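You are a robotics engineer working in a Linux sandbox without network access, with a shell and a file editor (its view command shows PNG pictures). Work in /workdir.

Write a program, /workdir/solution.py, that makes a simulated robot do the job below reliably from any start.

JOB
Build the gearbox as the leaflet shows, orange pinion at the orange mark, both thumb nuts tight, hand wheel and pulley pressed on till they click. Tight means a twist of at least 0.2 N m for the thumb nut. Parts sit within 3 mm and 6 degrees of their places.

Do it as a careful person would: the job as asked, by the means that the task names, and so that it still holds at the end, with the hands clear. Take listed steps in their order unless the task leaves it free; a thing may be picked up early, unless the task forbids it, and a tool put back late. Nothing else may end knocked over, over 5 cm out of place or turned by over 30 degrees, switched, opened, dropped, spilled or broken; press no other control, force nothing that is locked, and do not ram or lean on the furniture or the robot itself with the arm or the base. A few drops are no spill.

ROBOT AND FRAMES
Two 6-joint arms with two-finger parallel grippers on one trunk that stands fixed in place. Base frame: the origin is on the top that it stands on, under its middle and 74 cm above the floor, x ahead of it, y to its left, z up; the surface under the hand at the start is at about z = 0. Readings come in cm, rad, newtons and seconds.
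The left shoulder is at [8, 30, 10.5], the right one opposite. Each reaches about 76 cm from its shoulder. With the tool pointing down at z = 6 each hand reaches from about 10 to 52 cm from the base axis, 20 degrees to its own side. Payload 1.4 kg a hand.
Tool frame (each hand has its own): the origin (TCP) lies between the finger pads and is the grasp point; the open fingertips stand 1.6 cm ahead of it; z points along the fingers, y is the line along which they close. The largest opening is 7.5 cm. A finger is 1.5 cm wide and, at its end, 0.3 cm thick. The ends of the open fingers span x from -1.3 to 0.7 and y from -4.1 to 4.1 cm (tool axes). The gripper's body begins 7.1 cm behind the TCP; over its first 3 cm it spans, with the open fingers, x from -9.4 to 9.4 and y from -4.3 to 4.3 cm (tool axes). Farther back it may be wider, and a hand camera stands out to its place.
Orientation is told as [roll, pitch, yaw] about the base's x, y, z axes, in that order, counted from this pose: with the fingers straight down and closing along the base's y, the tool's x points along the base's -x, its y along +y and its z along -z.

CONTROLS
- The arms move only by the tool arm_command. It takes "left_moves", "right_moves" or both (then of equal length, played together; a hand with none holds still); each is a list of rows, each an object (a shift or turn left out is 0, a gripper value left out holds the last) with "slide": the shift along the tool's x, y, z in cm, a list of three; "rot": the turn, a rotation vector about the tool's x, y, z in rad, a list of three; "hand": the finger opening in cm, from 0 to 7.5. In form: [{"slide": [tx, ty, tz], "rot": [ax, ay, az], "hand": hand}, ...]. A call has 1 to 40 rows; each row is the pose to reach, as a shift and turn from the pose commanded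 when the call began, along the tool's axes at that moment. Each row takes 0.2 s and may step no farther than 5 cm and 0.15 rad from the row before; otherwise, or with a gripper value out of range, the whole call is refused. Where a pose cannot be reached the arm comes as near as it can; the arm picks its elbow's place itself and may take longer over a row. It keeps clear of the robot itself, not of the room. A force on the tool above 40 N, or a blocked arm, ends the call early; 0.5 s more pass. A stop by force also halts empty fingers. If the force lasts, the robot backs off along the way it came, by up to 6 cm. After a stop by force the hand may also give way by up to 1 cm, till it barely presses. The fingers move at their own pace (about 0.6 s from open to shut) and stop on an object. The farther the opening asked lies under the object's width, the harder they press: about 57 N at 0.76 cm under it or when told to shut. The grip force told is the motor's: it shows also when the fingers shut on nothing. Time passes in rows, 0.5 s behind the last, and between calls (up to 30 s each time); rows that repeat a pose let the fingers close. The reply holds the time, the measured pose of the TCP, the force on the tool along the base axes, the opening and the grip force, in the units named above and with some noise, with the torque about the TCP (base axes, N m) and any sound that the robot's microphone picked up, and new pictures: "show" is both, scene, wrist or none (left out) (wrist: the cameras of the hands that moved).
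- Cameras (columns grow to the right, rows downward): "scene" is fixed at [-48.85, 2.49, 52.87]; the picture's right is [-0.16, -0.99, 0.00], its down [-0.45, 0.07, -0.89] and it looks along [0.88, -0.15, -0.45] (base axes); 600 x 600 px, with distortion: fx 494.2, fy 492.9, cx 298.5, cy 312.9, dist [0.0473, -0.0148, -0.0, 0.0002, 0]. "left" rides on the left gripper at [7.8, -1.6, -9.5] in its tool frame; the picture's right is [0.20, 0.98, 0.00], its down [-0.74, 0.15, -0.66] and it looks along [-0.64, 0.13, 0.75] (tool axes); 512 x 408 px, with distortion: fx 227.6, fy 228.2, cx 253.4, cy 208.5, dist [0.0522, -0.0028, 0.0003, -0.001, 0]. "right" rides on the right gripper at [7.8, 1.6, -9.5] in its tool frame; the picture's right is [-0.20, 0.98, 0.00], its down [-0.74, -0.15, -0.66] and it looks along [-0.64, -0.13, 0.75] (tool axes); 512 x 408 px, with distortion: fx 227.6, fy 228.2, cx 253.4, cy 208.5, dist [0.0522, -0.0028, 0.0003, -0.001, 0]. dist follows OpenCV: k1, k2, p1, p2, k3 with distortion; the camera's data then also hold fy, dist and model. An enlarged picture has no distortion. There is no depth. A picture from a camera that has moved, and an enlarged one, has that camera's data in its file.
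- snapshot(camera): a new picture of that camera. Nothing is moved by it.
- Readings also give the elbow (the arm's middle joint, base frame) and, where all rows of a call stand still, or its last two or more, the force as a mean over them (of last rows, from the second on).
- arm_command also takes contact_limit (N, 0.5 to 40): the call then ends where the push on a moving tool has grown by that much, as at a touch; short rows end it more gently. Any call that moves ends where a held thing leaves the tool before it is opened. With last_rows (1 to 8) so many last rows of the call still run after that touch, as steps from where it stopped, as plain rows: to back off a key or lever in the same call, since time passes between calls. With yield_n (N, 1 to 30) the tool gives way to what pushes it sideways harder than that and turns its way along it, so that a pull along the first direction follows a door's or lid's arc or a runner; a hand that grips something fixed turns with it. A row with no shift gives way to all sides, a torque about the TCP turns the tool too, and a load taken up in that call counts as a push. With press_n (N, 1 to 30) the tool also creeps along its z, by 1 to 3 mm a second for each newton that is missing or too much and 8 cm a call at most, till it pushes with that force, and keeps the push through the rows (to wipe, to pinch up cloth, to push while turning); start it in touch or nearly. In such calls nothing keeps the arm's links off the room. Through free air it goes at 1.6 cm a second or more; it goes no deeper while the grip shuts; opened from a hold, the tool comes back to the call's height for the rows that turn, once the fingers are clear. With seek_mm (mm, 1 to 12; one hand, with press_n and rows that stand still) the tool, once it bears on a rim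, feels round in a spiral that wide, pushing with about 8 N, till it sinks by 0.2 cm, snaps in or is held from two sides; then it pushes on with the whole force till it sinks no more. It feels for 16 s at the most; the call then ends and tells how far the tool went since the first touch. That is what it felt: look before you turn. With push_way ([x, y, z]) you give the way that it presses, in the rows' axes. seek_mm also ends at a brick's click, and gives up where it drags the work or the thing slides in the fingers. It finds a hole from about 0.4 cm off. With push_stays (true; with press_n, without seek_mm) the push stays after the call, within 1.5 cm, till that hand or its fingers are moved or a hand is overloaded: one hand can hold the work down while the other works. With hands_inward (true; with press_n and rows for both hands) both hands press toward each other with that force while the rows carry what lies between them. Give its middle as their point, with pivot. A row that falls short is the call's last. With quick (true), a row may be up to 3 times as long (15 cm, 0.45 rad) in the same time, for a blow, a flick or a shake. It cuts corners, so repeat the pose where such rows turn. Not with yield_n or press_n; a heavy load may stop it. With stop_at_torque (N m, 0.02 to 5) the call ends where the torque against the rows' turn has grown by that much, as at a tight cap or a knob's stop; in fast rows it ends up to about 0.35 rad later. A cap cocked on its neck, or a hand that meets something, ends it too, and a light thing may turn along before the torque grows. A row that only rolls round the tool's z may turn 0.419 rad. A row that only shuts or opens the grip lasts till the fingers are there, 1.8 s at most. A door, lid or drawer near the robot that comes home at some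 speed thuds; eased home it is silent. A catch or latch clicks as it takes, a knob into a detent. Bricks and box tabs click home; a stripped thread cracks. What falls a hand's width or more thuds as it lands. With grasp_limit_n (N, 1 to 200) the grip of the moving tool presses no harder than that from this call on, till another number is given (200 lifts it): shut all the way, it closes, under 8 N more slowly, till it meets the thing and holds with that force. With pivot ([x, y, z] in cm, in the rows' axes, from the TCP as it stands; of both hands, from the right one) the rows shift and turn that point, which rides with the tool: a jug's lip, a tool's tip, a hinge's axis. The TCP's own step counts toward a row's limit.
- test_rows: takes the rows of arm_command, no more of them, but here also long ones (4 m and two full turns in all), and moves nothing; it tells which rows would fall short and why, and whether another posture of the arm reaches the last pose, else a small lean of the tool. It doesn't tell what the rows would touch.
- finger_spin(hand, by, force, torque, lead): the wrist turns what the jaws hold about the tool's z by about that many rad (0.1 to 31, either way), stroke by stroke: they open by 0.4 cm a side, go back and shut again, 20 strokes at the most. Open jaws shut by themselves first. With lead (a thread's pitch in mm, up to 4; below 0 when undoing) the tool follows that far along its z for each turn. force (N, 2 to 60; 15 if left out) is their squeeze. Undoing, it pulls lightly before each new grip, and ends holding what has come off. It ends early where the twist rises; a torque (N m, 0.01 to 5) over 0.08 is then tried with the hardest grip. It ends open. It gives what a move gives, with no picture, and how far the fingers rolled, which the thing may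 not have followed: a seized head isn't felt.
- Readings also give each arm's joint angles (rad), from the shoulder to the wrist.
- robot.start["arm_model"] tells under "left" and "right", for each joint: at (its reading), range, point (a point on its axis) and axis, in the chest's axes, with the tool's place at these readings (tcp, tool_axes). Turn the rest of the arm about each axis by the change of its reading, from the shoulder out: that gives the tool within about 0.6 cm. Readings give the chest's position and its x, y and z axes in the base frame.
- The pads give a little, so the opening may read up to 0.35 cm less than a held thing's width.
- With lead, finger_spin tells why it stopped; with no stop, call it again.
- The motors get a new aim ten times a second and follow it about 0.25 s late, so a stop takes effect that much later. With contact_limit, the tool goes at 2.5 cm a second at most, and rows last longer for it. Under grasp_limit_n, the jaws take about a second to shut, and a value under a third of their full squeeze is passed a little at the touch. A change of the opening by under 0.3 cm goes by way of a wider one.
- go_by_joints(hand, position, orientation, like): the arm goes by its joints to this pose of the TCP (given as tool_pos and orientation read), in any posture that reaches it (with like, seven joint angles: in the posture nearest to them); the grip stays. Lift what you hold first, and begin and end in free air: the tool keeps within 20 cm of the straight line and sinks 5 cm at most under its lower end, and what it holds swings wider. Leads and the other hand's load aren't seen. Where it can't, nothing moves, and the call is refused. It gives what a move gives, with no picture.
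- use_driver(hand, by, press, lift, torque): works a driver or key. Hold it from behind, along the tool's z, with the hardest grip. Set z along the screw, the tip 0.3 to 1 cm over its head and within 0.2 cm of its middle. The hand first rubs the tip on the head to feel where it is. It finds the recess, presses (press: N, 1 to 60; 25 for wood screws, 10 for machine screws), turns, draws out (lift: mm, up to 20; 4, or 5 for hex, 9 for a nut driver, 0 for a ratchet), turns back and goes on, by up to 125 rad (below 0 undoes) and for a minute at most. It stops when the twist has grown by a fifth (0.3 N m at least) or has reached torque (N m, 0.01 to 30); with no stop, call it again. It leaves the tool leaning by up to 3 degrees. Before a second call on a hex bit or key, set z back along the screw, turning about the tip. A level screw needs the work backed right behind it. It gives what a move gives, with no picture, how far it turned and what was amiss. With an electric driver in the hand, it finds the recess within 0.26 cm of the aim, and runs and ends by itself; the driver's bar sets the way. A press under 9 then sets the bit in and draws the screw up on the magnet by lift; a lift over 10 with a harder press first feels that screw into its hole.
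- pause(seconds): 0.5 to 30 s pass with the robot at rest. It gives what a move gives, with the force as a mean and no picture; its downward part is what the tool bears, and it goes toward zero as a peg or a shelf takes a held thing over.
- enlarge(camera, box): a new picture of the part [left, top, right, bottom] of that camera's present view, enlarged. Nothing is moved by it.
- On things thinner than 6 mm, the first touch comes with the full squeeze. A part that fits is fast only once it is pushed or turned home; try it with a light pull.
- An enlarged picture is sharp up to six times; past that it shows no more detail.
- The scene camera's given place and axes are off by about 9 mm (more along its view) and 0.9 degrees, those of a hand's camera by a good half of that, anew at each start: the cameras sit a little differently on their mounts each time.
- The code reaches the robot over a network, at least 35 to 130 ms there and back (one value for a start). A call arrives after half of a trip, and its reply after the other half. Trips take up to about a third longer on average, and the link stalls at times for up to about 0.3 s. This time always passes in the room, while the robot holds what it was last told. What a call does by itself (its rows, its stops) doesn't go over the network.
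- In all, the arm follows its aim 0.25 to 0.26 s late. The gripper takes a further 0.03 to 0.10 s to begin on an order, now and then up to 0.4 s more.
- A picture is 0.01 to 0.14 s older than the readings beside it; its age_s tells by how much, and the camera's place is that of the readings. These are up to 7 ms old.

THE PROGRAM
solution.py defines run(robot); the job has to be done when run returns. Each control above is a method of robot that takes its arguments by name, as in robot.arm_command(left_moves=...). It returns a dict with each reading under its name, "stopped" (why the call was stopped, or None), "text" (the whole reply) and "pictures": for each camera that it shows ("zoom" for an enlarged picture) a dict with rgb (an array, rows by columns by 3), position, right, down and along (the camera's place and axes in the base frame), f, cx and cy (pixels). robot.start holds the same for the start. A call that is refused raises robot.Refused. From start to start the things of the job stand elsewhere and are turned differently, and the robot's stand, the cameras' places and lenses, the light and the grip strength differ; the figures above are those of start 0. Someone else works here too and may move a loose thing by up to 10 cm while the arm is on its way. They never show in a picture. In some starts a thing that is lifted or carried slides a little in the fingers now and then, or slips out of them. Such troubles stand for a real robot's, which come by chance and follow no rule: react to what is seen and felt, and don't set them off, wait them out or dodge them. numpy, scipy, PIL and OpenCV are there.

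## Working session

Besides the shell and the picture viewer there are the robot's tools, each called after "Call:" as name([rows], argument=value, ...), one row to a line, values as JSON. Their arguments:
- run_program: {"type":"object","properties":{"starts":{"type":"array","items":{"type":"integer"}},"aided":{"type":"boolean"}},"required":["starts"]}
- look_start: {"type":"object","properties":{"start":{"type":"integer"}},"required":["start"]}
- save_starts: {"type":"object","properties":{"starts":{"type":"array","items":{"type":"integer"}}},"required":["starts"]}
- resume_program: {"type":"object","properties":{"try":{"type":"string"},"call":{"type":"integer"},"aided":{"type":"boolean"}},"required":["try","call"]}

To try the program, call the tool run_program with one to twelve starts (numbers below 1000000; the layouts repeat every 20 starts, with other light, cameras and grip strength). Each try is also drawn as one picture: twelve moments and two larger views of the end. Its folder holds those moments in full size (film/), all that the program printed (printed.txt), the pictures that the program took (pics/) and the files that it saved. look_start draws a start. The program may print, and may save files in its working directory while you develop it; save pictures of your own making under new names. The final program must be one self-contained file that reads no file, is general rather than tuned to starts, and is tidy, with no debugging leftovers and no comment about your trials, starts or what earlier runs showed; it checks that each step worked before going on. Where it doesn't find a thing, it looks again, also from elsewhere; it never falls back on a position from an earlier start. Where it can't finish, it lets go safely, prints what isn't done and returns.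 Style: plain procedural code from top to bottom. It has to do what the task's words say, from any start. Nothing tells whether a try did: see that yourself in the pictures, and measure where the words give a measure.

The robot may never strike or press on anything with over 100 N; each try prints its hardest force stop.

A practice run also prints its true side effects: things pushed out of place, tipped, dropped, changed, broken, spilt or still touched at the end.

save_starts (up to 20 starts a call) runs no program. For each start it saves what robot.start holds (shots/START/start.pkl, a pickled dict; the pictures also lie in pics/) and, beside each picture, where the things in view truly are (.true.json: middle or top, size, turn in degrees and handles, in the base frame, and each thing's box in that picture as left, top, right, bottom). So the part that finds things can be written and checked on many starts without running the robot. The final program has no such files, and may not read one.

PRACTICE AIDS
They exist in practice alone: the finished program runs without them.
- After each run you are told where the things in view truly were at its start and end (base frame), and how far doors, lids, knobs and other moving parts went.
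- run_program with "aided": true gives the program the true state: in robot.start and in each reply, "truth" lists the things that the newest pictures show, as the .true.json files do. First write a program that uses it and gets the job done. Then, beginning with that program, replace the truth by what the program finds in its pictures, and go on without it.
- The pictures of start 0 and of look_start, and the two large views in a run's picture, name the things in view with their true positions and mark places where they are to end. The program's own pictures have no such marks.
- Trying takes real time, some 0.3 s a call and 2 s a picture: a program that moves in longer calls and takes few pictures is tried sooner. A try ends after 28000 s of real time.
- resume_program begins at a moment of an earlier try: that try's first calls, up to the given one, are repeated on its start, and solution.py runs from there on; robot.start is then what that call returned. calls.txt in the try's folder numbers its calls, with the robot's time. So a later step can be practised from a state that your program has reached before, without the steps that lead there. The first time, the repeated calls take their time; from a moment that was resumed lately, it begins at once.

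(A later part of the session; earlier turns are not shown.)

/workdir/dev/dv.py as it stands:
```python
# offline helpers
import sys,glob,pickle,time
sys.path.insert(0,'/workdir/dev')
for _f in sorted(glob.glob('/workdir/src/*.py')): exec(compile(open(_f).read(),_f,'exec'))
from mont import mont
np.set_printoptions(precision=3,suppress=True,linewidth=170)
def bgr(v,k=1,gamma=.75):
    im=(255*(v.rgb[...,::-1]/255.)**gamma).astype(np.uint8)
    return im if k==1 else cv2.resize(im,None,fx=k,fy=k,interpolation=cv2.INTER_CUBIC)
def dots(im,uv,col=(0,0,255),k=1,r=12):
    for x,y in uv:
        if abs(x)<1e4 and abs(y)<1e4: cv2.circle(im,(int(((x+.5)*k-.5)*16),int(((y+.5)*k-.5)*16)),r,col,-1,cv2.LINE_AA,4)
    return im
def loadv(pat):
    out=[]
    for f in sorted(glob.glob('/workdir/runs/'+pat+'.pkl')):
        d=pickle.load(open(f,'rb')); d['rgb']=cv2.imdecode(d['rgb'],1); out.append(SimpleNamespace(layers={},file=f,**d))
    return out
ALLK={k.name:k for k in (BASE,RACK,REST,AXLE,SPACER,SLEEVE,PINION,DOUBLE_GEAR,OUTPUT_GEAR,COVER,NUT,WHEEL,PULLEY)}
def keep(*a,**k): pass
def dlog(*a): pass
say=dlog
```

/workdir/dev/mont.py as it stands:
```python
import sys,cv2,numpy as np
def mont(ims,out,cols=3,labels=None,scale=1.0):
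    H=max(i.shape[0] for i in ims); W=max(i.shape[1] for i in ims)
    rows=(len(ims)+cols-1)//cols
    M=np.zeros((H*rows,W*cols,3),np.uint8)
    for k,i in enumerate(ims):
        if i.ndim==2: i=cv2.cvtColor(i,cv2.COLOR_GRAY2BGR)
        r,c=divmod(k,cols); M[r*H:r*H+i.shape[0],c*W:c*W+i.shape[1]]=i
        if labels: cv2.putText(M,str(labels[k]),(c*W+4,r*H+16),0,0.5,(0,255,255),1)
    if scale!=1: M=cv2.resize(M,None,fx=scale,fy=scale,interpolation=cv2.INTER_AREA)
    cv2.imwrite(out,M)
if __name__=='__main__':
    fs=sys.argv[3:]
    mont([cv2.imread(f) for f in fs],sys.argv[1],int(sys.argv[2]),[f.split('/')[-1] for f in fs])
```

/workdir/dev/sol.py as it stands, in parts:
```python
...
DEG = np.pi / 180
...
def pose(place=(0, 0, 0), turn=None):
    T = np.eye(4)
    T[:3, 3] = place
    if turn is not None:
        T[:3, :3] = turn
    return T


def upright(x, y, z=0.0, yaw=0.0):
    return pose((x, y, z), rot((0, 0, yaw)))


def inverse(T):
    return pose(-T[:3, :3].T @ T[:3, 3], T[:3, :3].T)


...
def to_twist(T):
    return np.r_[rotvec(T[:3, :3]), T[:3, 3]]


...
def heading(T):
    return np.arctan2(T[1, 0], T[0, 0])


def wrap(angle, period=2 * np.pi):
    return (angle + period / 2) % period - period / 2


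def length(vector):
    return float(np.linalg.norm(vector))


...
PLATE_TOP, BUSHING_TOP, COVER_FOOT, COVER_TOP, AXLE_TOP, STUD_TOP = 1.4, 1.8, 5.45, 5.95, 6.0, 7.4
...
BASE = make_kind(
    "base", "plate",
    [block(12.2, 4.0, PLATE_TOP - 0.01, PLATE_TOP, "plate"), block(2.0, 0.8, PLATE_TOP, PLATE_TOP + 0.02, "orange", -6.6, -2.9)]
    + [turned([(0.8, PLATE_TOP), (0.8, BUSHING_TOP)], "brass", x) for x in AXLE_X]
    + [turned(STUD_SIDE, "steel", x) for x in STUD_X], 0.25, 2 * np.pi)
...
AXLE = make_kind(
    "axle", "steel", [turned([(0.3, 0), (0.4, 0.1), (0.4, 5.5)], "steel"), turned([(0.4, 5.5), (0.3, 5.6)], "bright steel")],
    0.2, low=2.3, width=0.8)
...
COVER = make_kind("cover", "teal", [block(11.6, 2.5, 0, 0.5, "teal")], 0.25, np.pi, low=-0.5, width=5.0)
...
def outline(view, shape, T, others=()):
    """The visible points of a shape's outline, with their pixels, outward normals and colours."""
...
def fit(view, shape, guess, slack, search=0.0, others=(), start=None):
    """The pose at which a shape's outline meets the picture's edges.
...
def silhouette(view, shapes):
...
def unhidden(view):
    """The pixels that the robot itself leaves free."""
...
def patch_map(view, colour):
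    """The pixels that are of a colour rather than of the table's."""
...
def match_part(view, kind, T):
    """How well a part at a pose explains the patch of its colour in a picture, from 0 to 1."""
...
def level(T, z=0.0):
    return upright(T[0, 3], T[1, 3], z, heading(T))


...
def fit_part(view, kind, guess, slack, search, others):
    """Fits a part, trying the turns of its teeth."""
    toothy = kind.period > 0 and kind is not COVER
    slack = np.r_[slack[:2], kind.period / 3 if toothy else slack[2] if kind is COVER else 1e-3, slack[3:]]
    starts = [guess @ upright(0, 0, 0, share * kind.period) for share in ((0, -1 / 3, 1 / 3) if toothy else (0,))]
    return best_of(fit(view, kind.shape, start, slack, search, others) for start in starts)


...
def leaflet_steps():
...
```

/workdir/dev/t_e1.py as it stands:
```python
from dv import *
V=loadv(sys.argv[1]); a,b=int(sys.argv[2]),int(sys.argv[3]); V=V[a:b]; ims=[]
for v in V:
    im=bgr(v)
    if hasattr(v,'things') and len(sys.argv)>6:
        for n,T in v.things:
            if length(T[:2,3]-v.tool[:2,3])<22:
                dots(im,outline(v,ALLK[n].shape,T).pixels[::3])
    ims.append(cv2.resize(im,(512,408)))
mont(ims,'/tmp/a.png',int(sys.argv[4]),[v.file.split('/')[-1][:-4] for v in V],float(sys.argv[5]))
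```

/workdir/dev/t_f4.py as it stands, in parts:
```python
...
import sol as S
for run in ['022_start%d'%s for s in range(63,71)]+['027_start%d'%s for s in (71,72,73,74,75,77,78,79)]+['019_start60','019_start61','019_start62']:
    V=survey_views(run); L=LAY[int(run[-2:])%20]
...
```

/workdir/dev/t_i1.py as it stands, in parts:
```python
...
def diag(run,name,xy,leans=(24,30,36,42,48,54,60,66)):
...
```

```bash
cd /workdir; cat src/30_vision.py
```

```text
# --------------------------------------------------------------------------------------- vision
# Tints are the logarithms of red over green, blue over green and brightness, taken against the
# table's. Each colour has the range of tints it takes in light and shade.

TABLE_RGB = np.array([100.0, 108.0, 88.0])
COLOURS = {
    "table": ((-0.06, -0.1, -0.9), (0.05, 0.06, 0.4)),
    "plate": ((0.07, -0.03, -0.4), (0.17, 0.2, 0.9)),
    "orange": ((0.5, -1.3, -1.0), (1.3, -0.1, 0.7)),
    "brass": ((0.22, -1.4, -1.0), (0.52, -0.35, 0.8)),
    "green": ((-1.2, -0.9, -1.5), (-0.3, -0.1, 0.4)),
    "blue": ((-0.9, 0.5, -1.5), (-0.15, 1.1, 0.4)),
    "paper": ((0.04, 0.0, 0.05), (0.18, 0.22, 1.0)),
    "white": ((0.07, 0.02, -0.7), (0.2, 0.22, 1.0)),
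    "black": ((-0.05, 0.03, -3.0), (0.2, 0.35, -0.8)),
    "finger": ((0.0, 0.06, -3.0), (0.2, 0.35, -0.2)),
    "grey": ((-0.02, 0.13, -0.9), (0.12, 0.32, 0.1)),
    "teal": ((-0.4, 0.08, -0.7), (-0.08, 0.35, 0.3)),
    "wood": ((0.3, -0.45, -0.7), (0.6, -0.1, 0.4)),
}
TINT_SLACK = np.array([0.04, 0.06, 0.15], np.float32)
# The mixes of red, green and blue that rise at the edge of a coloured thing, but not at a shadow's.
EDGE_MIXES = {"orange": (1.3, -1.0, -0.3), "brass": (0.7, 0.4, -1.25), "green": (-1.4, 1.9, -0.7),
              "blue": (-1.0, -0.2, 1.35), "teal": (-2.6, 0.8, 2.0), "grey": (0.3, -2.6, 2.85)}


def shades(view):
    if "shades" not in view.layers:
        view.layers["shades"] = cv2.GaussianBlur(np.float32(view.rgb * (TABLE_RGB / view.arm.table)), (0, 0), 0.7)
    return view.layers["shades"]


def tints(view):
    if "tints" not in view.layers:
        logs = cv2.log(shades(view) + 8) - np.float32(np.log(TABLE_RGB + 8))
        view.layers["tints"] = cv2.transform(logs, np.array([[1, -1, 0], [0, -1, 1], [0.35, 0.45, 0.2]]))
    return view.layers["tints"]


def likeness(view, colour):
    """How much each pixel looks like the colour, from 0 to 1."""
    if colour not in view.layers:
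        low, high = np.float32(COLOURS[colour])
        beyond = (tints(view) - np.clip(tints(view), low, high)) / TINT_SLACK
        view.layers[colour] = 1 / (1 + cv2.transform(beyond * beyond, np.ones((1, 3))))
    return view.layers[colour]


def sample(image, pixels):
    grid = pixels.reshape(len(pixels), -1, 2).astype(np.float32)
    values = cv2.remap(image, grid, None, cv2.INTER_LINEAR, borderMode=cv2.BORDER_REPLICATE)
    return values.reshape(pixels.shape[:-1] + image.shape[2:])


def project(view, points):
    local = carry(inverse(view.camera), points)
    return view.f * local[..., :2] / np.maximum(local[..., 2:], 0.5) + view.centre


def rays(view, pixels):
    flat = (np.asarray(pixels, float) - view.centre) / view.f
    return np.concatenate([flat, np.ones_like(flat[..., :1])], -1) @ view.camera[:3, :3].T


def on_level(view, pixels, z):
    """Where the lines of sight through the pixels meet the level z."""
    ways, eye = rays(view, pixels), view.camera[:3, 3]
    return eye + ways * (z - eye[2]) / np.minimum(ways[..., 2:], -0.02)


def in_picture(view, pixels, margin=3):
    return np.all((pixels > margin) & (pixels < np.array(view.rgb.shape[1::-1]) - margin), -1)


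def hit_depths(view, pixels, shape, T, swell=0.0):
    """For each line of sight and each piece, the depth at which they meet."""
    normals = shape.faces[:, :3] @ T[:3, :3].T
    room = np.float32(swell - shape.faces[:, 3] - normals @ (view.camera[:3, 3] - T[:3, 3]))
    slopes = np.float32(rays(view, pixels)) @ np.float32(normals.T) + np.float32(1e-9)
    depths = room / slopes
    entry = np.maximum.reduceat(np.where(slopes < 0, depths, -np.inf), shape.first_face, axis=1)
    leave = np.minimum.reduceat(np.where(slopes > 0, depths, np.inf), shape.first_face, axis=1)
    return np.where((entry < leave) & (entry > 0), entry, np.inf)


def outline(view, shape, T, others=()):
    """The visible points of a shape's outline, with their pixels, outward normals and colours."""
    sight = carry(inverse(T), view.camera[:3, 3]) - shape.edges[:, :3]
    facing = np.stack([(sight * shape.edges[:, k:k + 3]).sum(1) for k in (6, 9)])
    chosen = np.flatnonzero(facing[0] * facing[1] < 0)
    edges, colours = shape.edges[chosen], shape.colours[shape.owner[chosen]]
    points = carry(T, edges[:, :3])
    pixels = project(view, points)
    middles = np.array([p.corners.mean(0) for p in shape.pieces])[shape.owner[chosen]]
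    normals = (project(view, carry(T, edges[:, :3] + 0.01 * edges[:, 3:6])) - pixels)[:, ::-1] * (1, -1)
    normals /= np.linalg.norm(normals, axis=1, keepdims=True) + 1e-9
    normals *= np.sign(((pixels - project(view, carry(T, middles))) * normals).sum(1))[:, None]
    depths = carry(inverse(view.camera), points)[:, 2:]
    seen = in_picture(view, pixels) & (depths[:, 0] > 3)
    for other, place in [(shape, T), *others]:
        hits = hit_depths(view, pixels + 1.5 * normals, other, place, 0.0 if other is shape else 0.02)
        alike = (colours[:, None] == other.colours) & (hits < np.inf)
        seen &= ~((hits < depths - 0.25) | alike).any(1)
    for other, place in () if "finger" in shape.colours else hand_shapes(view.tool, view.gap):
        seen &= ~(hit_depths(view, pixels, other, place, 0.06) < depths - 0.1).any(1)
    return SimpleNamespace(points=edges[seen, :3], pixels=pixels[seen], normals=normals[seen], colours=colours[seen])


def edge_evidence(view, line, offsets):
    """The contrast across the outline, and how well the colours suit it, at offsets from it."""
    spots, step = line.pixels[:, None] + offsets, line.normals[:, None]
    change = sample(shades(view), spots - step) - sample(shades(view), spots + step)
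    contrast = np.sqrt((change * change).sum(-1) + 4 * (change[..., 0] - change[..., 1]) ** 2)
    suits = np.full(contrast.shape, 0.5, np.float32)
    for colour in set(line.colours) & set(COLOURS):
        rows, layer = line.colours == colour, likeness(view, colour)
        inner, outer = (sample(layer, spots[rows] + side * view.blur * step[rows]) for side in (-1, 1))
        suits[rows] = inner * (1 - (0.5 if colour == "white" else 0.8) * outer)
        if colour in EDGE_MIXES:
            contrast[rows] = np.maximum(change[rows] @ np.float32(EDGE_MIXES[colour]), 0)
    return contrast, suits


def thinned(line, most):
    rows = np.linspace(0, len(line.points) - 1, min(most, len(line.points))).astype(int)
    return SimpleNamespace(**{name: values[rows] for name, values in vars(line).items()})


def best_shift(view, line, reach, steps=12):
    """The shift in pixels that lays the outline best on the picture, and how well."""
    axis = np.linspace(-reach, reach, 2 * steps + 1)
    shifts = np.stack(np.meshgrid(axis, axis), -1).reshape(-1, 2)
    contrast, suits = edge_evidence(view, thinned(line, 120), shifts)
    scores = (suits * contrast / (contrast + 15)).mean(0) * (1 - 0.1 * (shifts ** 2).sum(1) / reach ** 2)
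    return shifts[scores.argmax()], float(scores.max())


def edge_peaks(view, line, reach):
    """Along each normal, the places of the edges and their strength."""
    steps = np.arange(-np.ceil(reach), np.ceil(reach) + 0.1, 1.0)
    contrast, suits = edge_evidence(view, line, steps[:, None] * line.normals[:, None])
    before, here, after = contrast[:, :-2], contrast[:, 1:-1], contrast[:, 2:]
    places = steps[1:-1] + np.clip(0.5 * (before - after) / np.minimum(before - 2 * here + after, -1e-6), -0.5, 0.5)
    return places, (here > before) * (here >= after) * suits[:, 1:-1] * here ** 2 / (here ** 2 + 12 ** 2)


def fit(view, shape, guess, slack, search=0.0, others=(), start=None):
    """The pose at which a shape's outline meets the picture's edges.

    slack says how far the pose may be from the guess: three turns and three shifts, in the shape's
    own axes. search is how far in cm the outline is looked for. The result has the pose, the share
    of the visible outline that was found, the share that is visible, and the information gained.
    """
    T, firmness = guess if start is None else start, np.diag(1 / np.square(slack))
    result = SimpleNamespace(pose=T, found=0.0, points=0, information=np.zeros((6, 6)), line=None)
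    middle = shape.corners.mean(0)
    scale = view.f / max(3.0, carry(inverse(view.camera) @ T, middle)[2])
    line = outline(view, shape, T, others)
    if len(line.points) < 12:
        return result
    shift, _ = best_shift(view, line, max(search * scale, 2.0), int(np.clip(search * scale / 1.5, 3, 24)))
    for reach in (max(4.0, 0.2 * scale), max(3.5, 0.1 * scale), 3.5):
        line.pixels = line.pixels + shift
        places, strength = edge_peaks(view, line, reach)
        for width in np.array([0.5, 0.35, 0.25, 0.2]) * reach:
            local = carry(inverse(view.camera) @ T, line.points)
            pixels = view.f * local[:, :2] / local[:, 2:] + view.centre
            misses = places - ((pixels + shift - line.pixels) * line.normals).sum(1)[:, None]
            weights = strength * np.exp(-0.5 * (misses / width) ** 2)
            support = weights.sum(1)
            miss = (weights * misses).sum(1) / (support + 1e-9) + line.normals @ shift
            across = np.c_[line.normals, -(local[:, :2] * line.normals).sum(1) / local[:, 2]] * view.f / local[:, 2:]
            across = across @ view.camera[:3, :3].T @ T[:3, :3]
            slopes = np.c_[np.cross(line.points, across), across]
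            trust = support / (support + 0.2) * min(1.0, 40 / len(miss)) / (0.6 * width) ** 2
            swelling = trust @ slopes / (trust.sum() + (0.25 + 0.004 * scale) ** -2)
            weighted = (slopes - swelling) * trust[:, None]
            information, drift = weighted.T @ slopes, to_twist(inverse(guess) @ T)
            T = T @ from_twist(np.linalg.solve(information + firmness, weighted.T @ miss - firmness @ drift))
            shift = np.zeros(2)
        result = SimpleNamespace(pose=T, found=float((support > 0.15).mean()), points=len(miss), information=information, line=line)
        line = outline(view, shape, T, others)
        if len(line.points) < 12:
            break
    return result


def best_of(results):
    return max(results, key=lambda result: result.found)
```

```bash
cd /workdir/dev; python3 t_e1.py '028_start82/v/*stand_pulley*' 0 6 3 1 1; grep -n "stand" ../runs/028_start82/dlog.txt | awk '{print $4,$5,$6,$7,$8,$9,$NF}' | tr '\n' ';' | cut -c1-2500
```

```text
axle found 0.53/90 match 1.00 moved -0.13;axle found 0.69/88 match 1.00 moved -0.15;axle found 0.64/90 match 1.00 moved -0.22;axle found 0.79/91 match 1.00 moved -0.23;axle found 0.69/91 match 1.00 moved -0.20;axle found 0.82/89 match 1.00 moved -0.24;axle found 0.74/91 match 1.00 moved -0.18;axle found 0.77/90 match 1.00 moved -0.22;spacer found 0.94/86 match 0.88 moved -0.07;spacer found 0.92/86 match 0.87 moved -0.11;spacer found 0.37/86 match 0.89 moved -0.32;spacer found 0.88/86 match 0.90 moved -0.48;spacer found 0.28/86 match 0.76 moved -0.16;spacer found 0.50/86 match 0.78 moved -0.34;pinion found 0.70/181 match 0.92 moved -0.32;pinion found 0.47/171 match 0.86 moved -0.45;double gear found 0.61/312 match 0.92 -0.57;double gear found 0.48/237 match 0.89 -0.59;double gear found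 0.61/317 match 0.96 -0.67;double gear found 0.46/261 match 0.95 -0.75;spacer found 1.00/86 match 0.89 moved 0.12;spacer found 1.00/86 match 0.85 moved 0.17;spacer found 1.00/86 match 0.85 moved -0.09;spacer found 0.97/86 match 0.85 moved -0.14;output gear found 0.52/316 match 0.95 -0.51;output gear found 0.46/218 match 0.94 -0.54;sleeve found 0.29/84 match 0.63 moved -0.01;sleeve found 0.36/84 match 0.74 moved 0.05;sleeve found 0.24/84 match 0.80 moved -0.28;sleeve found 0.31/84 match 0.82 moved -0.21;sleeve found 0.37/84 match 0.82 moved -0.48;cover found 0.92/171 match 1.00 moved 1.22;cover found 0.91/174 match 1.00 moved 1.12;thumb nut found 0.31/78 match 0.90 -0.44;thumb nut found 0.90/78 match 0.91 -0.61;thumb nut found 0.26/78 match 0.82 -0.41;thumb nut found 0.47/78 match 0.61 -0.62;pulley found 0.21/84 match 0.90 moved -1.13;pulley found 0.24/85 match 0.89 moved -1.10;pulley found 0.23/83 match 0.88 moved -1.11;pulley found 0.19/83 match 0.86 moved -1.09;pulley found 0.17/84 match 0.90 moved -1.12;pulley found 0.21/84 match 0.88 moved -1.10;
```

View /tmp/a.png

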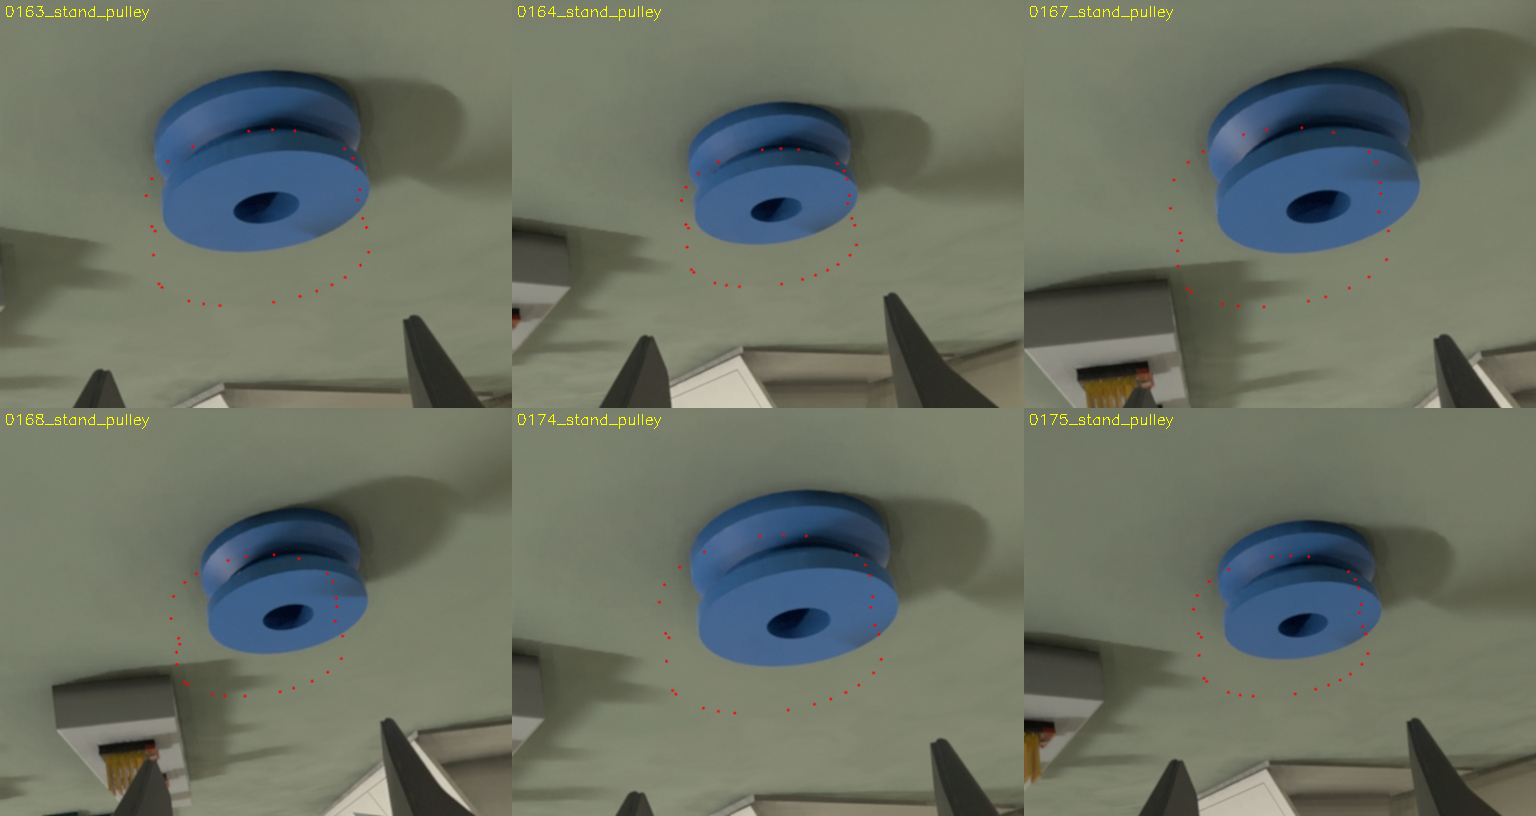

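```bash
cd /workdir/dev; cat dv.py | head -40; cat > t_i4.py <<'E'
from dv import *
import collections
R=collections.defaultdict(list); bad=[]
for run in ['028_start%d'%s for s in (80,81,82,83,85,93,97,99)]:
    for v in loadv(run+'/v/*stand_*'):
        kind=ALLK[v.kind]
        if kind in (AXLE,COVER): continue
        others=[(ALLK[n].shape,T) for n,T in v.things if 0.3<length(T[:2,3]-v.guess[:2,3])<7+ALLK[n].radius]
        a=fit_part(v,kind,v.guess,(0.004,0.004,0.05,1,1,0.12),1.2,others)
        b=fit_part(v,kind,a.pose,(0.004,0.004,0.05,1,1,0.12),0.15,others)
        c=fit_part(v,kind,v.guess,(0.02,0.02,0.05,1,1,0.5),1.2,others)
        d=fit_part(v,kind,level(c.pose,c.pose[2,3]),(0.02,0.02,0.05,1,1,0.3),0.15,others)
        R[kind.name].append((a.found,b.found,c.found,d.found))
        if a.found<0.42 and match_part(v,kind,a.pose)>0.3: print(v.file[-44:],np.round([a.found,b.found,c.found,d.found],2),'z',np.round([r.pose[2,3] for r in (a,b,c,d)],2),'d-a',np.round((d.pose-a.pose)[:3,3]*10,1),'tilt',np.round(d.pose[:2,2]/DEG,1))
        v.layers={}
for k,r in R.items(): print(k,len(r),np.round(np.mean(r,0),2),np.round(np.percentile(r,10,axis=0),2))
E
python3 t_i4.py
```

```text
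# offline helpers
import sys,glob,pickle,time
sys.path.insert(0,'/workdir/dev')
for _f in sorted(glob.glob('/workdir/src/*.py')): exec(compile(open(_f).read(),_f,'exec'))
from mont import mont
np.set_printoptions(precision=3,suppress=True,linewidth=170)
def bgr(v,k=1,gamma=.75):
    im=(255*(v.rgb[...,::-1]/255.)**gamma).astype(np.uint8)
    return im if k==1 else cv2.resize(im,None,fx=k,fy=k,interpolation=cv2.INTER_CUBIC)
def dots(im,uv,col=(0,0,255),k=1,r=12):
    for x,y in uv:
        if abs(x)<1e4 and abs(y)<1e4: cv2.circle(im,(int(((x+.5)*k-.5)*16),int(((y+.5)*k-.5)*16)),r,col,-1,cv2.LINE_AA,4)
    return im
def loadv(pat):
    out=[]
    for f in sorted(glob.glob('/workdir/runs/'+pat+'.pkl')):
        d=pickle.load(open(f,'rb')); d['rgb']=cv2.imdecode(d['rgb'],1); out.append(SimpleNamespace(layers={},file=f,**d))
    return out
ALLK={k.name:k for k in (BASE,RACK,REST,AXLE,SPACER,SLEEVE,PINION,DOUBLE_GEAR,OUTPUT_GEAR,COVER,NUT,WHEEL,PULLEY)}
def keep(*a,**k): pass
def dlog(*a): pass
say=dlog
uns/028_start80/v/0077_stand_double_gear.pkl [0.35 0.34 0.36 0.38] z [-0.76 -0.77 -0.75 -0.75] d-a [-0.  -0.1  0.2] tilt [0.2 1.4]
uns/028_start81/v/0072_stand_double_gear.pkl [0.39 0.41 0.42 0.43] z [0.09 0.09 0.11 0.1 ] d-a [-0.1 -0.1  0.2] tilt [0.4 0.7]
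uns/028_start81/v/0086_stand_output_gear.pkl [0.31 0.4  0.41 0.4 ] z [0.14 0.17 0.18 0.17] d-a [-0.1  0.   0.3] tilt [0.3 0.2]
uns/028_start81/v/0087_stand_output_gear.pkl [0.36 0.36 0.38 0.37] z [0.19 0.2  0.21 0.21] d-a [ 0.2 -0.   0.2] tilt [-1.6  0. ]
dir/runs/028_start82/v/0064_stand_spacer.pkl [0.37 0.91 0.93 0.95] z [-0.32 -0.45 -0.52 -0.54] d-a [ 0.7  1.2 -2.1] tilt [ 0.1 -0.2]
dir/runs/028_start82/v/0069_stand_spacer.pkl [0.28 0.59 0.94 0.97] z [-0.16 -0.34 -0.69 -0.74] d-a [-3.   1.6 -5.8] tilt [0.4 0.4]
dir/runs/028_start82/v/0101_stand_sleeve.pkl [0.29 0.31 0.31 0.29] z [-0.01 -0.01 -0.17 -0.18] d-a [ 0.1  0.1 -1.7] tilt [-0.6  0. ]
dir/runs/028_start82/v/0102_stand_sleeve.pkl [0.08 0.33 0.27 0.29] z [0.2  0.3  0.52 0.55] d-a [-0.4 -2.6  3.5] tilt [-0.1 -0.3]
dir/runs/028_start82/v/0106_stand_sleeve.pkl [0.24 0.46 0.37 0.38] z [-0.28 -0.4  -0.72 -0.76] d-a [ 1.8 -0.5 -4.8] tilt [ 1.7 -0.5]
dir/runs/028_start82/v/0107_stand_sleeve.pkl [0.32 0.43 0.44 0.33] z [-0.21 -0.4  -0.6  -0.68] d-a [ 2.2 -0.9 -4.6] tilt [0.7 0.1]
dir/runs/028_start82/v/0108_stand_sleeve.pkl [0.37 0.4  0.38 0.36] z [-0.48 -0.52 -0.64 -0.65] d-a [ 0.8 -0.3 -1.7] tilt [ 1.1 -0.2]
/runs/028_start82/v/0121_stand_thumb_nut.pkl [0.31 0.82 0.94 0.92] z [-0.44 -0.64 -0.71 -0.73] d-a [ 0.7  1.3 -2.9] tilt [1.2 0.6]
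/runs/028_start82/v/0142_stand_thumb_nut.pkl [0.26 0.63 0.77 0.77] z [-0.41 -0.63 -0.79 -0.82] d-a [-1.   1.8 -4.1] tilt [ 1.4 -0.6]
dir/runs/028_start82/v/0163_stand_pulley.pkl [0.21 0.89 0.91 0.92] z [-1.13 -1.21 -1.22 -1.23] d-a [ 1.5 -0.1 -0.9] tilt [ 1.2 -0.3]
dir/runs/028_start82/v/0164_stand_pulley.pkl [0.22 0.88 0.89 0.92] z [-1.1  -1.21 -1.22 -1.23] d-a [ 2.  -0.2 -1.2] tilt [ 1.2 -0.3]
dir/runs/028_start82/v/0167_stand_pulley.pkl [0.23 0.87 0.86 0.86] z [-1.11 -1.2  -1.21 -1.21] d-a [ 1.3 -0.9 -1. ] tilt [ 1.1 -0.1]
dir/runs/028_start82/v/0168_stand_pulley.pkl [0.2  0.86 0.87 0.88] z [-1.09 -1.19 -1.2  -1.21] d-a [ 1.7 -1.1 -1.3] tilt [ 1.2 -0.2]
dir/runs/028_start82/v/0174_stand_pulley.pkl [0.17 0.89 0.89 0.92] z [-1.12 -1.21 -1.22 -1.22] d-a [ 1.7 -0.1 -1.1] tilt [ 1.2 -0.3]
dir/runs/028_start82/v/0175_stand_pulley.pkl [0.19 0.87 0.91 0.89] z [-1.1  -1.22 -1.23 -1.23] d-a [ 2.2 -0.2 -1.3] tilt [ 1.2 -0.2]
uns/028_start83/v/0075_stand_double_gear.pkl [0.41 0.41 0.45 0.45] z [-0.03 -0.03 -0.   -0.  ] d-a [-0.   0.1  0.2] tilt [ 0.5 -1.2]
uns/028_start83/v/0076_stand_double_gear.pkl [0.34 0.38 0.38 0.39] z [0.07 0.08 0.1  0.1 ] d-a [-0.   0.1  0.3] tilt [ 0.4 -0.8]
uns/028_start83/v/0081_stand_double_gear.pkl [0.36 0.39 0.35 0.39] z [0.16 0.17 0.13 0.17] d-a [-0.8  0.2  0.1] tilt [-0.2  1.9]
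uns/028_start83/v/0090_stand_output_gear.pkl [0.38 0.41 0.4  0.41] z [ 0.01 -0.01  0.05  0.03] d-a [-0.1  0.   0.2] tilt [ 0.8 -0.6]
uns/028_start83/v/0091_stand_output_gear.pkl [0.37 0.4  0.4  0.42] z [0.1  0.11 0.13 0.13] d-a [-0.2  0.1  0.3] tilt [ 1.1 -0.6]
uns/028_start85/v/0080_stand_double_gear.pkl [0.4  0.39 0.35 0.36] z [-0.07 -0.07 -0.14 -0.1 ] d-a [ 0.4 -0.1 -0.3] tilt [ 1.5 -0.3]
dir/runs/028_start85/v/0094_stand_sleeve.pkl [0.35 0.36 0.49 0.49] z [ 0.02  0.02 -0.2  -0.18] d-a [ 0.4  0.6 -2. ] tilt [0.5 1.6]
dir/runs/028_start85/v/0095_stand_sleeve.pkl [0.39 0.4  0.51 0.52] z [-0.02 -0.04 -0.11 -0.11] d-a [ 0.3  0.3 -0.9] tilt [0.4 1.4]
dir/runs/028_start93/v/0109_stand_sleeve.pkl [0.4  0.43 0.45 0.49] z [0.12 0.07 0.07 0.06] d-a [-0.4  0.6 -0.6] tilt [-0.1 -1.1]
dir/runs/028_start93/v/0110_stand_sleeve.pkl [0.42 0.43 0.42 0.42] z [-0.07 -0.1  -0.22 -0.23] d-a [ 0.4  0.4 -1.6] tilt [0.1 0.9]
dir/runs/028_start93/v/0111_stand_sleeve.pkl [0.37 0.4  0.48 0.48] z [-0.15 -0.17 -0.24 -0.25] d-a [ 0.2  0.3 -1. ] tilt [0.4 0.8]
uns/028_start97/v/0072_stand_double_gear.pkl [0.37 0.36 0.34 0.4 ] z [0.04 0.03 0.05 0.07] d-a [-0.2  0.1  0.4] tilt [ 0.9 -0. ]
uns/028_start99/v/0075_stand_double_gear.pkl [0.41 0.42 0.35 0.37] z [-0.21 -0.21 -0.21 -0.22] d-a [-0.   0.  -0.1] tilt [ 1.4 -0.5]
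uns/028_start99/v/0080_stand_double_gear.pkl [0.41 0.43 0.41 0.42] z [-0.02 -0.03 -0.02 -0.02] d-a [-0.1 -0.   0. ] tilt [0.9 0.4]
spacer 64 [0.9  0.92 0.93 0.93] [0.89 0.91 0.92 0.92]
pinion 16 [0.64 0.62 0.61 0.6 ] [0.54 0.52 0.48 0.47]
double gear 32 [0.48 0.47 0.46 0.47] [0.37 0.39 0.35 0.39]
output gear 12 [0.44 0.45 0.45 0.46] [0.37 0.4  0.4  0.4 ]
sleeve 28 [0.56 0.6  0.64 0.64] [0.31 0.39 0.38 0.35]
thumb nut 20 [0.81 0.87 0.89 0.89] [0.46 0.72 0.77 0.77]
pulley 12 [0.56 0.9  0.91 0.91] [0.19 0.87 0.87 0.88]
hand wheel 4 [0.91 0.94 0.94 0.94] [0.81 0.89 0.89 0.89]
```

```bash
cd /workdir/runs; grep -h " seated " 02[678]_*/dlog.txt | sed 's/.*seated //; s/ found /|/; s/\/.*//' | python3 -c "
import sys,collections,numpy as np
R=collections.defaultdict(list)
for l in sys.stdin:
    a,b=l.strip().split('|'); R[a].append(float(b))
for k,v in R.items(): print(k,len(v),np.round(np.percentile(v,[0,5,20,50]),2))
"; cd ../dev; python3 t_e1.py '028_start80/v/*seated_double_gear*' 0 3 3 1 1; grep -A12 "== double gear on axle 3" ../runs/028_start80/dlog.txt | head -1; awk '/== double gear on axle 3/{f=1} f' ../runs/028_start80/dlog.txt | cut -c1-200 | head -32
```

```text
axle 1 15 [0.6  0.68 0.79 0.81]
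axle 2 15 [0.66 0.67 0.76 0.82]
axle 3 15 [0.66 0.7  0.79 0.84]
axle 4 15 [0.54 0.57 0.71 0.77]
spacer on axle 3 33 [0.1  0.17 0.22 0.34]
lower spacer on axle 4 14 [0.81 0.88 0.96 0.97]
upper spacer on axle 4 13 [0.69 0.71 0.86 0.92]
pinion 13 [0.69 0.7  0.72 0.77]
double gear on axle 2 13 [0.47 0.51 0.55 0.58]
double gear on axle 3 14 [0.1  0.16 0.54 0.64]
spacer on axle 2 11 [0.14 0.52 0.95 0.99]
output gear 11 [0.56 0.57 0.59 0.65]
sleeve 1 11 [0.38 0.39 0.45 0.49]
sleeve 2 18 [0.29 0.32 0.39 0.56]
cover 41 [0.82 0.82 0.88 0.93]
thumb nut 1 153 [0.69 0.78 0.85 0.9 ]
thumb nut 2 137 [0.69 0.76 0.79 0.87]
pulley 7 [0.96 0.96 0.97 0.99]
hand wheel 6 [0.83 0.84 0.88 0.91]
[279 495s] == double gear on axle 3 cpu 59
[279 495s] == double gear on axle 3 cpu 59
[279 495s] pick double gear right cost 1.2 lean 12 [ 58.12 -23.29   0.  ]
[281 500s]   stand double gear found 0.66/299 match 0.96 moved mm [-3.84 -0.27 -7.12] z -0.71
[284 504s]   stand double gear found 0.35/273 match 0.94 moved mm [-0.35 -0.06 -0.54] z -0.77
[286 507s]   at grip, off mm [ 0.15 -0.29  1.84] F [-1.7, -0.4, 1.5]
[287 508s]   shut: gap 2.64 grip N 57.1
[290 515s]   held double gear found 0.71/263 wide 0.65 moved mm [-0.12  0.36  0.39] wide [-0.38  0.34  0.79] [ 0.46 -0.18] gap 2.64
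[290 515s]   base found 0.86/167 moved mm [-2.56 -2.    0.14] turned -0.27
[290 515s]   axle found 0.93/15 tip off mm [ 0.09  0.06 -0.  ]
[293 519s]   held double gear found 0.53/261 wide 0.44 moved mm [-0.06  0.36  0.29] wide [-0.24  0.35  0.61] [0.46 0.25] gap 2.64
[293 519s]   base found 0.89/133 moved mm [-0.94 -0.04 -0.07] turned -0.02
[293 519s]   axle found 0.00/0 tip off mm [0. 0. 0.]
[293 519s]   hover miss mm [1.86 0.04 5.68] tilt [-0.04  0.04]
[294 521s]   hover miss mm [0.85 0.17 6.78] tilt [-0.36 -0.14]
[295 523s]   hover miss mm [-1.47 -0.87  3.25] tilt [0.38 0.27]
[297 528s]   entered mm [ 0.57  0.5  -8.46] F [0.3, -0.4, 2.7]
[299 532s]   home mm [1.45 0.8  8.78] F [6.4, 4.1, 13.5]
[301 538s]   home mm [ 1.09  0.55 -1.14] F [4.8, 2.7, 2.6]
[305 542s]   base found 0.76/89 moved mm [-3.09 -3.4  -0.51] turned 0.11
[305 542s]   seated double gear on axle 3 found 0.19/258 off mm [ 0.16 -0.07  6.34]
[307 544s]   base found 0.75/104 moved mm [-2.3  -2.54 -0.02] turned -0.11
[307 544s]   seated double gear on axle 3 found 0.10/272 off mm [ 0.55 -0.03 23.62]
[307 544s] ! double gear on axle 3: the double gear on axle 3 is not on its post
[370 641s]   explored [[ 99.87 -21.91  24.87 -11.96   0.14  86.97]
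 [ 74.28 -22.56  30.05 -17.59  -3.19  80.26]
 [ 70.17  -2.13  16.74 -21.31  10.72  94.89]
 [ 84.93  23.96 -27.17 -11.79  -0.15  86.95]]
[374 649s]   explored [[ 99.89  24.   -26.63 -11.89  -0.48  86.82]
 [ 88.77  30.8  -20.63 -12.76   1.05  90.78]
 [ -0.07 -22.04  17.83 -11.79  -0.15  -3.05]]
[375 656s]   explored [[ 105.58    6.96   -9.05  -10.33    0.95   -0.36]
 [  93.14  -16.43   26.9   -15.86    3.92   61.14]
```

View /tmp/a.png

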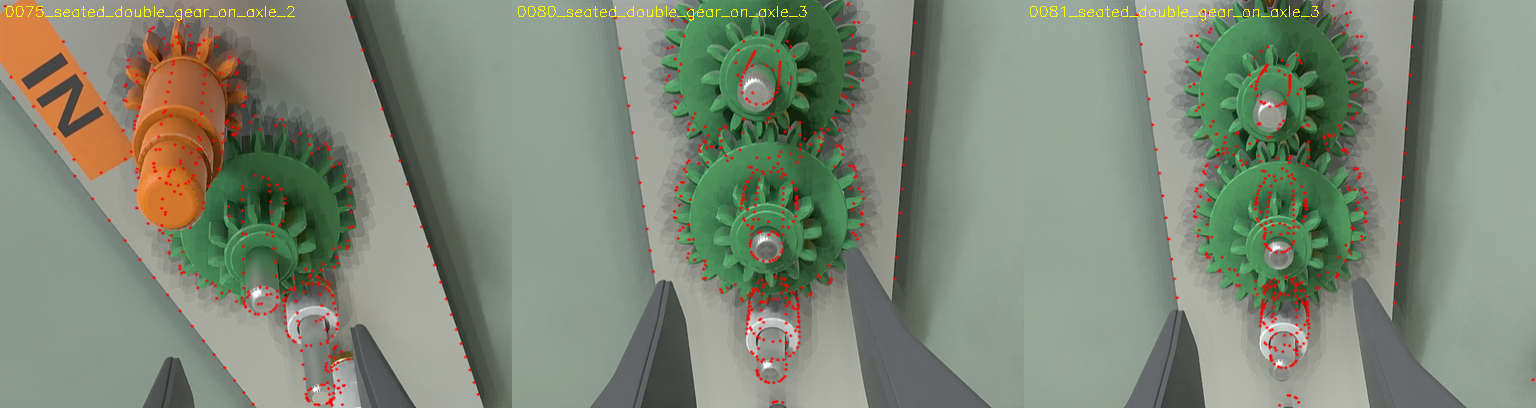

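```bash
cd /workdir/dev; cat > t_i5.py <<'E'
from dv import *
import collections
R=collections.defaultdict(list)
def fill(view,kind,T):
    inside=silhouette(view,[(kind.shape,T)])*unhidden(view)
    return (inside*patch_map(view,kind.colour)).sum()/(inside.sum()+1)
SE={s.label:s for s in leaflet_steps()}
for run in ['028_start%d'%s for s in (80,81,82,83,85,93,97,99)]+['027_start%d'%s for s in (71,72,73,74,75,77,78,79)]:
    for v in loadv(run+'/v/*seated_[sdpo]*'):
        kind=ALLK[v.kind]; seat=SE[v.tag[7:]]
        if seat.z>COVER_FOOT: continue
        others=[(ALLK[n].shape,T) for n,T in v.things if length(T[:3,3]-v.guess[:3,3])>0.01 and length(T[:2,3]-v.guess[:2,3])<7+ALLK[n].radius]
        b=fit(v,BASE.shape,level(v.base),(0.004,0.004,0.01,0.3,0.3,0.08),0.5,[(ALLK[n].shape,T) for n,T in v.things if n!='base']); ch=b.pose@inverse(v.base)
        others=[(s,ch@T) for s,T in others]
        g=b.pose@pose((seat.x,0,seat.z))@upright(0,0,0,wrap(heading(v.guess)-heading(v.base)))
        a=fit_part(v,kind,g,(0.01,0.01,0.004,0.04,0.04,0.5),0.6,others)
        c=fit_part(v,kind,g,(0.01,0.01,0.004,0.04,0.04,0.15),0.1,others)
        f=fill(v,kind,g)
        R[seat.label].append((a.found,c.found,f))
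        if a.found<0.36 or f<0.7: print(v.file[-50:],np.round([b.found,a.found,c.found,f],2),np.round([(inverse(g)@r.pose)[2,3] for r in (a,c)],2))
        v.layers={}
for k,r in R.items(): print(k,len(r),np.round(np.mean(r,0),2),np.round(np.percentile(r,10,axis=0),2))
E
python3 t_i5.py
```

```text
28_start80/v/0080_seated_double_gear_on_axle_3.pkl [0.76 0.19 0.19 0.86] [0.64 0.41]
28_start80/v/0081_seated_double_gear_on_axle_3.pkl [0.74 0.17 0.12 0.84] [1.14 0.13]
orkdir/runs/028_start82/v/0105_seated_sleeve_1.pkl [0.92 0.38 0.38 0.62] [0. 0.]
orkdir/runs/028_start82/v/0111_seated_sleeve_2.pkl [0.89 0.29 0.43 0.75] [ 0.65 -0.04]
orkdir/runs/028_start82/v/0112_seated_sleeve_2.pkl [0.79 0.35 0.42 0.75] [ 0.84 -0.07]
28_start85/v/0078_seated_double_gear_on_axle_2.pkl [0.95 0.65 0.66 0.69] [0.03 0.02]
orkdir/runs/028_start85/v/0098_seated_sleeve_1.pkl [0.89 0.51 0.51 0.7 ] [0.04 0.03]
orkdir/runs/028_start93/v/0115_seated_sleeve_2.pkl [0.87 0.38 0.38 0.67] [-0.13 -0.1 ]
orkdir/runs/028_start93/v/0119_seated_sleeve_2.pkl [0.85 0.38 0.38 0.5 ] [-0.13 -0.09]
orkdir/runs/027_start74/v/0104_seated_sleeve_2.pkl [0.91 0.48 0.49 0.61] [0.04 0.04]
uns/027_start75/v/0110_seated_spacer_on_axle_2.pkl [0.57 0.15 0.14 0.23] [-0.14 -0.11]
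orkdir/runs/027_start78/v/0106_seated_sleeve_2.pkl [0.93 0.98 0.98 0.64] [0.01 0.01]
uns/027_start79/v/0061_seated_spacer_on_axle_3.pkl [0.74 0.24 0.17 0.91] [-0.17 -0.07]
uns/027_start79/v/0062_seated_spacer_on_axle_3.pkl [0.76 0.35 0.27 0.99] [-0.36  0.08]
uns/027_start79/v/0063_seated_spacer_on_axle_3.pkl [0.83 0.09 0.19 0.93] [ 0.31 -0.05]
uns/027_start79/v/0064_seated_spacer_on_axle_3.pkl [0.69 0.3  0.07 0.69] [ 0.82 -0.14]
uns/027_start79/v/0065_seated_spacer_on_axle_3.pkl [0.63 0.32 0.12 0.7 ] [0.65 0.13]
uns/027_start79/v/0066_seated_spacer_on_axle_3.pkl [0.77 0.24 0.2  0.77] [0.56 0.21]
uns/027_start79/v/0067_seated_spacer_on_axle_3.pkl [0.66 0.35 0.31 0.95] [-0.42 -0.14]
uns/027_start79/v/0068_seated_spacer_on_axle_3.pkl [0.53 0.22 0.24 0.95] [0.1 0.1]
uns/027_start79/v/0069_seated_spacer_on_axle_3.pkl [0.75 0.3  0.09 0.56] [ 1.36 -0.05]
uns/027_start79/v/0070_seated_spacer_on_axle_3.pkl [0.49 0.28 0.01 0.5 ] [1.3  0.08]
uns/027_start79/v/0071_seated_spacer_on_axle_3.pkl [0.72 0.33 0.23 0.79] [-0.94 -0.18]
uns/027_start79/v/0072_seated_spacer_on_axle_3.pkl [0.66 0.21 0.14 0.85] [-0.57  0.09]
uns/027_start79/v/0075_seated_spacer_on_axle_3.pkl [0.78 0.14 0.15 0.59] [0.75 0.09]
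uns/027_start79/v/0076_seated_spacer_on_axle_3.pkl [0.7  0.12 0.09 0.54] [0.71 0.12]
uns/027_start79/v/0077_seated_spacer_on_axle_3.pkl [0.72 0.12 0.05 0.64] [0.49 0.07]
uns/027_start79/v/0078_seated_spacer_on_axle_3.pkl [0.75 0.2  0.05 0.67] [ 0.2  -0.13]
uns/027_start79/v/0079_seated_spacer_on_axle_3.pkl [0.73 0.13 0.19 0.66] [ 0.47 -0.03]
spacer on axle 3 33 [0.55 0.49 0.86] [0.13 0.07 0.6 ]
pinion 13 [0.77 0.77 0.95] [0.71 0.71 0.93]
double gear on axle 2 13 [0.59 0.59 0.81] [0.54 0.54 0.72]
double gear on axle 3 14 [0.57 0.57 0.89] [0.29 0.29 0.84]
spacer on axle 2 11 [0.9  0.91 0.78] [0.91 0.95 0.75]
output gear 11 [0.65 0.66 0.95] [0.59 0.61 0.94]
sleeve 1 11 [0.54 0.55 0.74] [0.4  0.44 0.7 ]
sleeve 2 18 [0.57 0.59 0.74] [0.37 0.4  0.63]
```

```bash
cd /workdir/dev; cat > t_i6.py <<'E'
from dv import *
ims=[]
for v in loadv('028_start80/v/*seat*double_gear_on_axle_3*'):
    others=[(ALLK[n].shape,T) for n,T in v.things if n!='base']
    b=fit(v,BASE.shape,level(v.base),(0.004,0.004,0.01,0.3,0.3,0.08),0.5,others)
    print(v.file[-40:],b.found,b.points,to_twist(inverse(v.base)@b.pose)*10,np.sqrt(np.diag(np.linalg.inv(b.information+np.diag(1/np.square((0.004,0.004,0.01,0.3,0.3,0.08))))))*10)
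    im=bgr(v); dots(im,outline(v,BASE.shape,v.base,others).pixels,r=20); dots(im,outline(v,BASE.shape,b.pose,others).pixels,(255,0,0),r=20); ims.append(im)
mont(ims,'/tmp/a.png',2,None,1.3)
E
python3 t_i6.py
```

```text
80/v/0078_seat_double_gear_on_axle_3.pkl 0.68 225 [ 0.025  0.039 -0.046 -3.196  0.285 -0.031] [0.025 0.03  0.014 0.368 0.068 0.391]
80/v/0079_seat_double_gear_on_axle_3.pkl 0.6538461538461539 182 [ 0.006 -0.009 -0.006 -0.79   0.61  -0.071] [0.029 0.035 0.011 0.401 0.05  0.309]
/v/0080_seated_double_gear_on_axle_3.pkl 0.7640449438202247 89 [-0.046 -0.001  0.018 -4.574 -0.377 -0.523] [0.039 0.032 0.01  0.572 0.036 0.418]
/v/0081_seated_double_gear_on_axle_3.pkl 0.7358490566037735 106 [-0.001  0.005 -0.019 -2.316 -0.282  0.007] [0.04  0.032 0.01  0.693 0.04  0.458]
```

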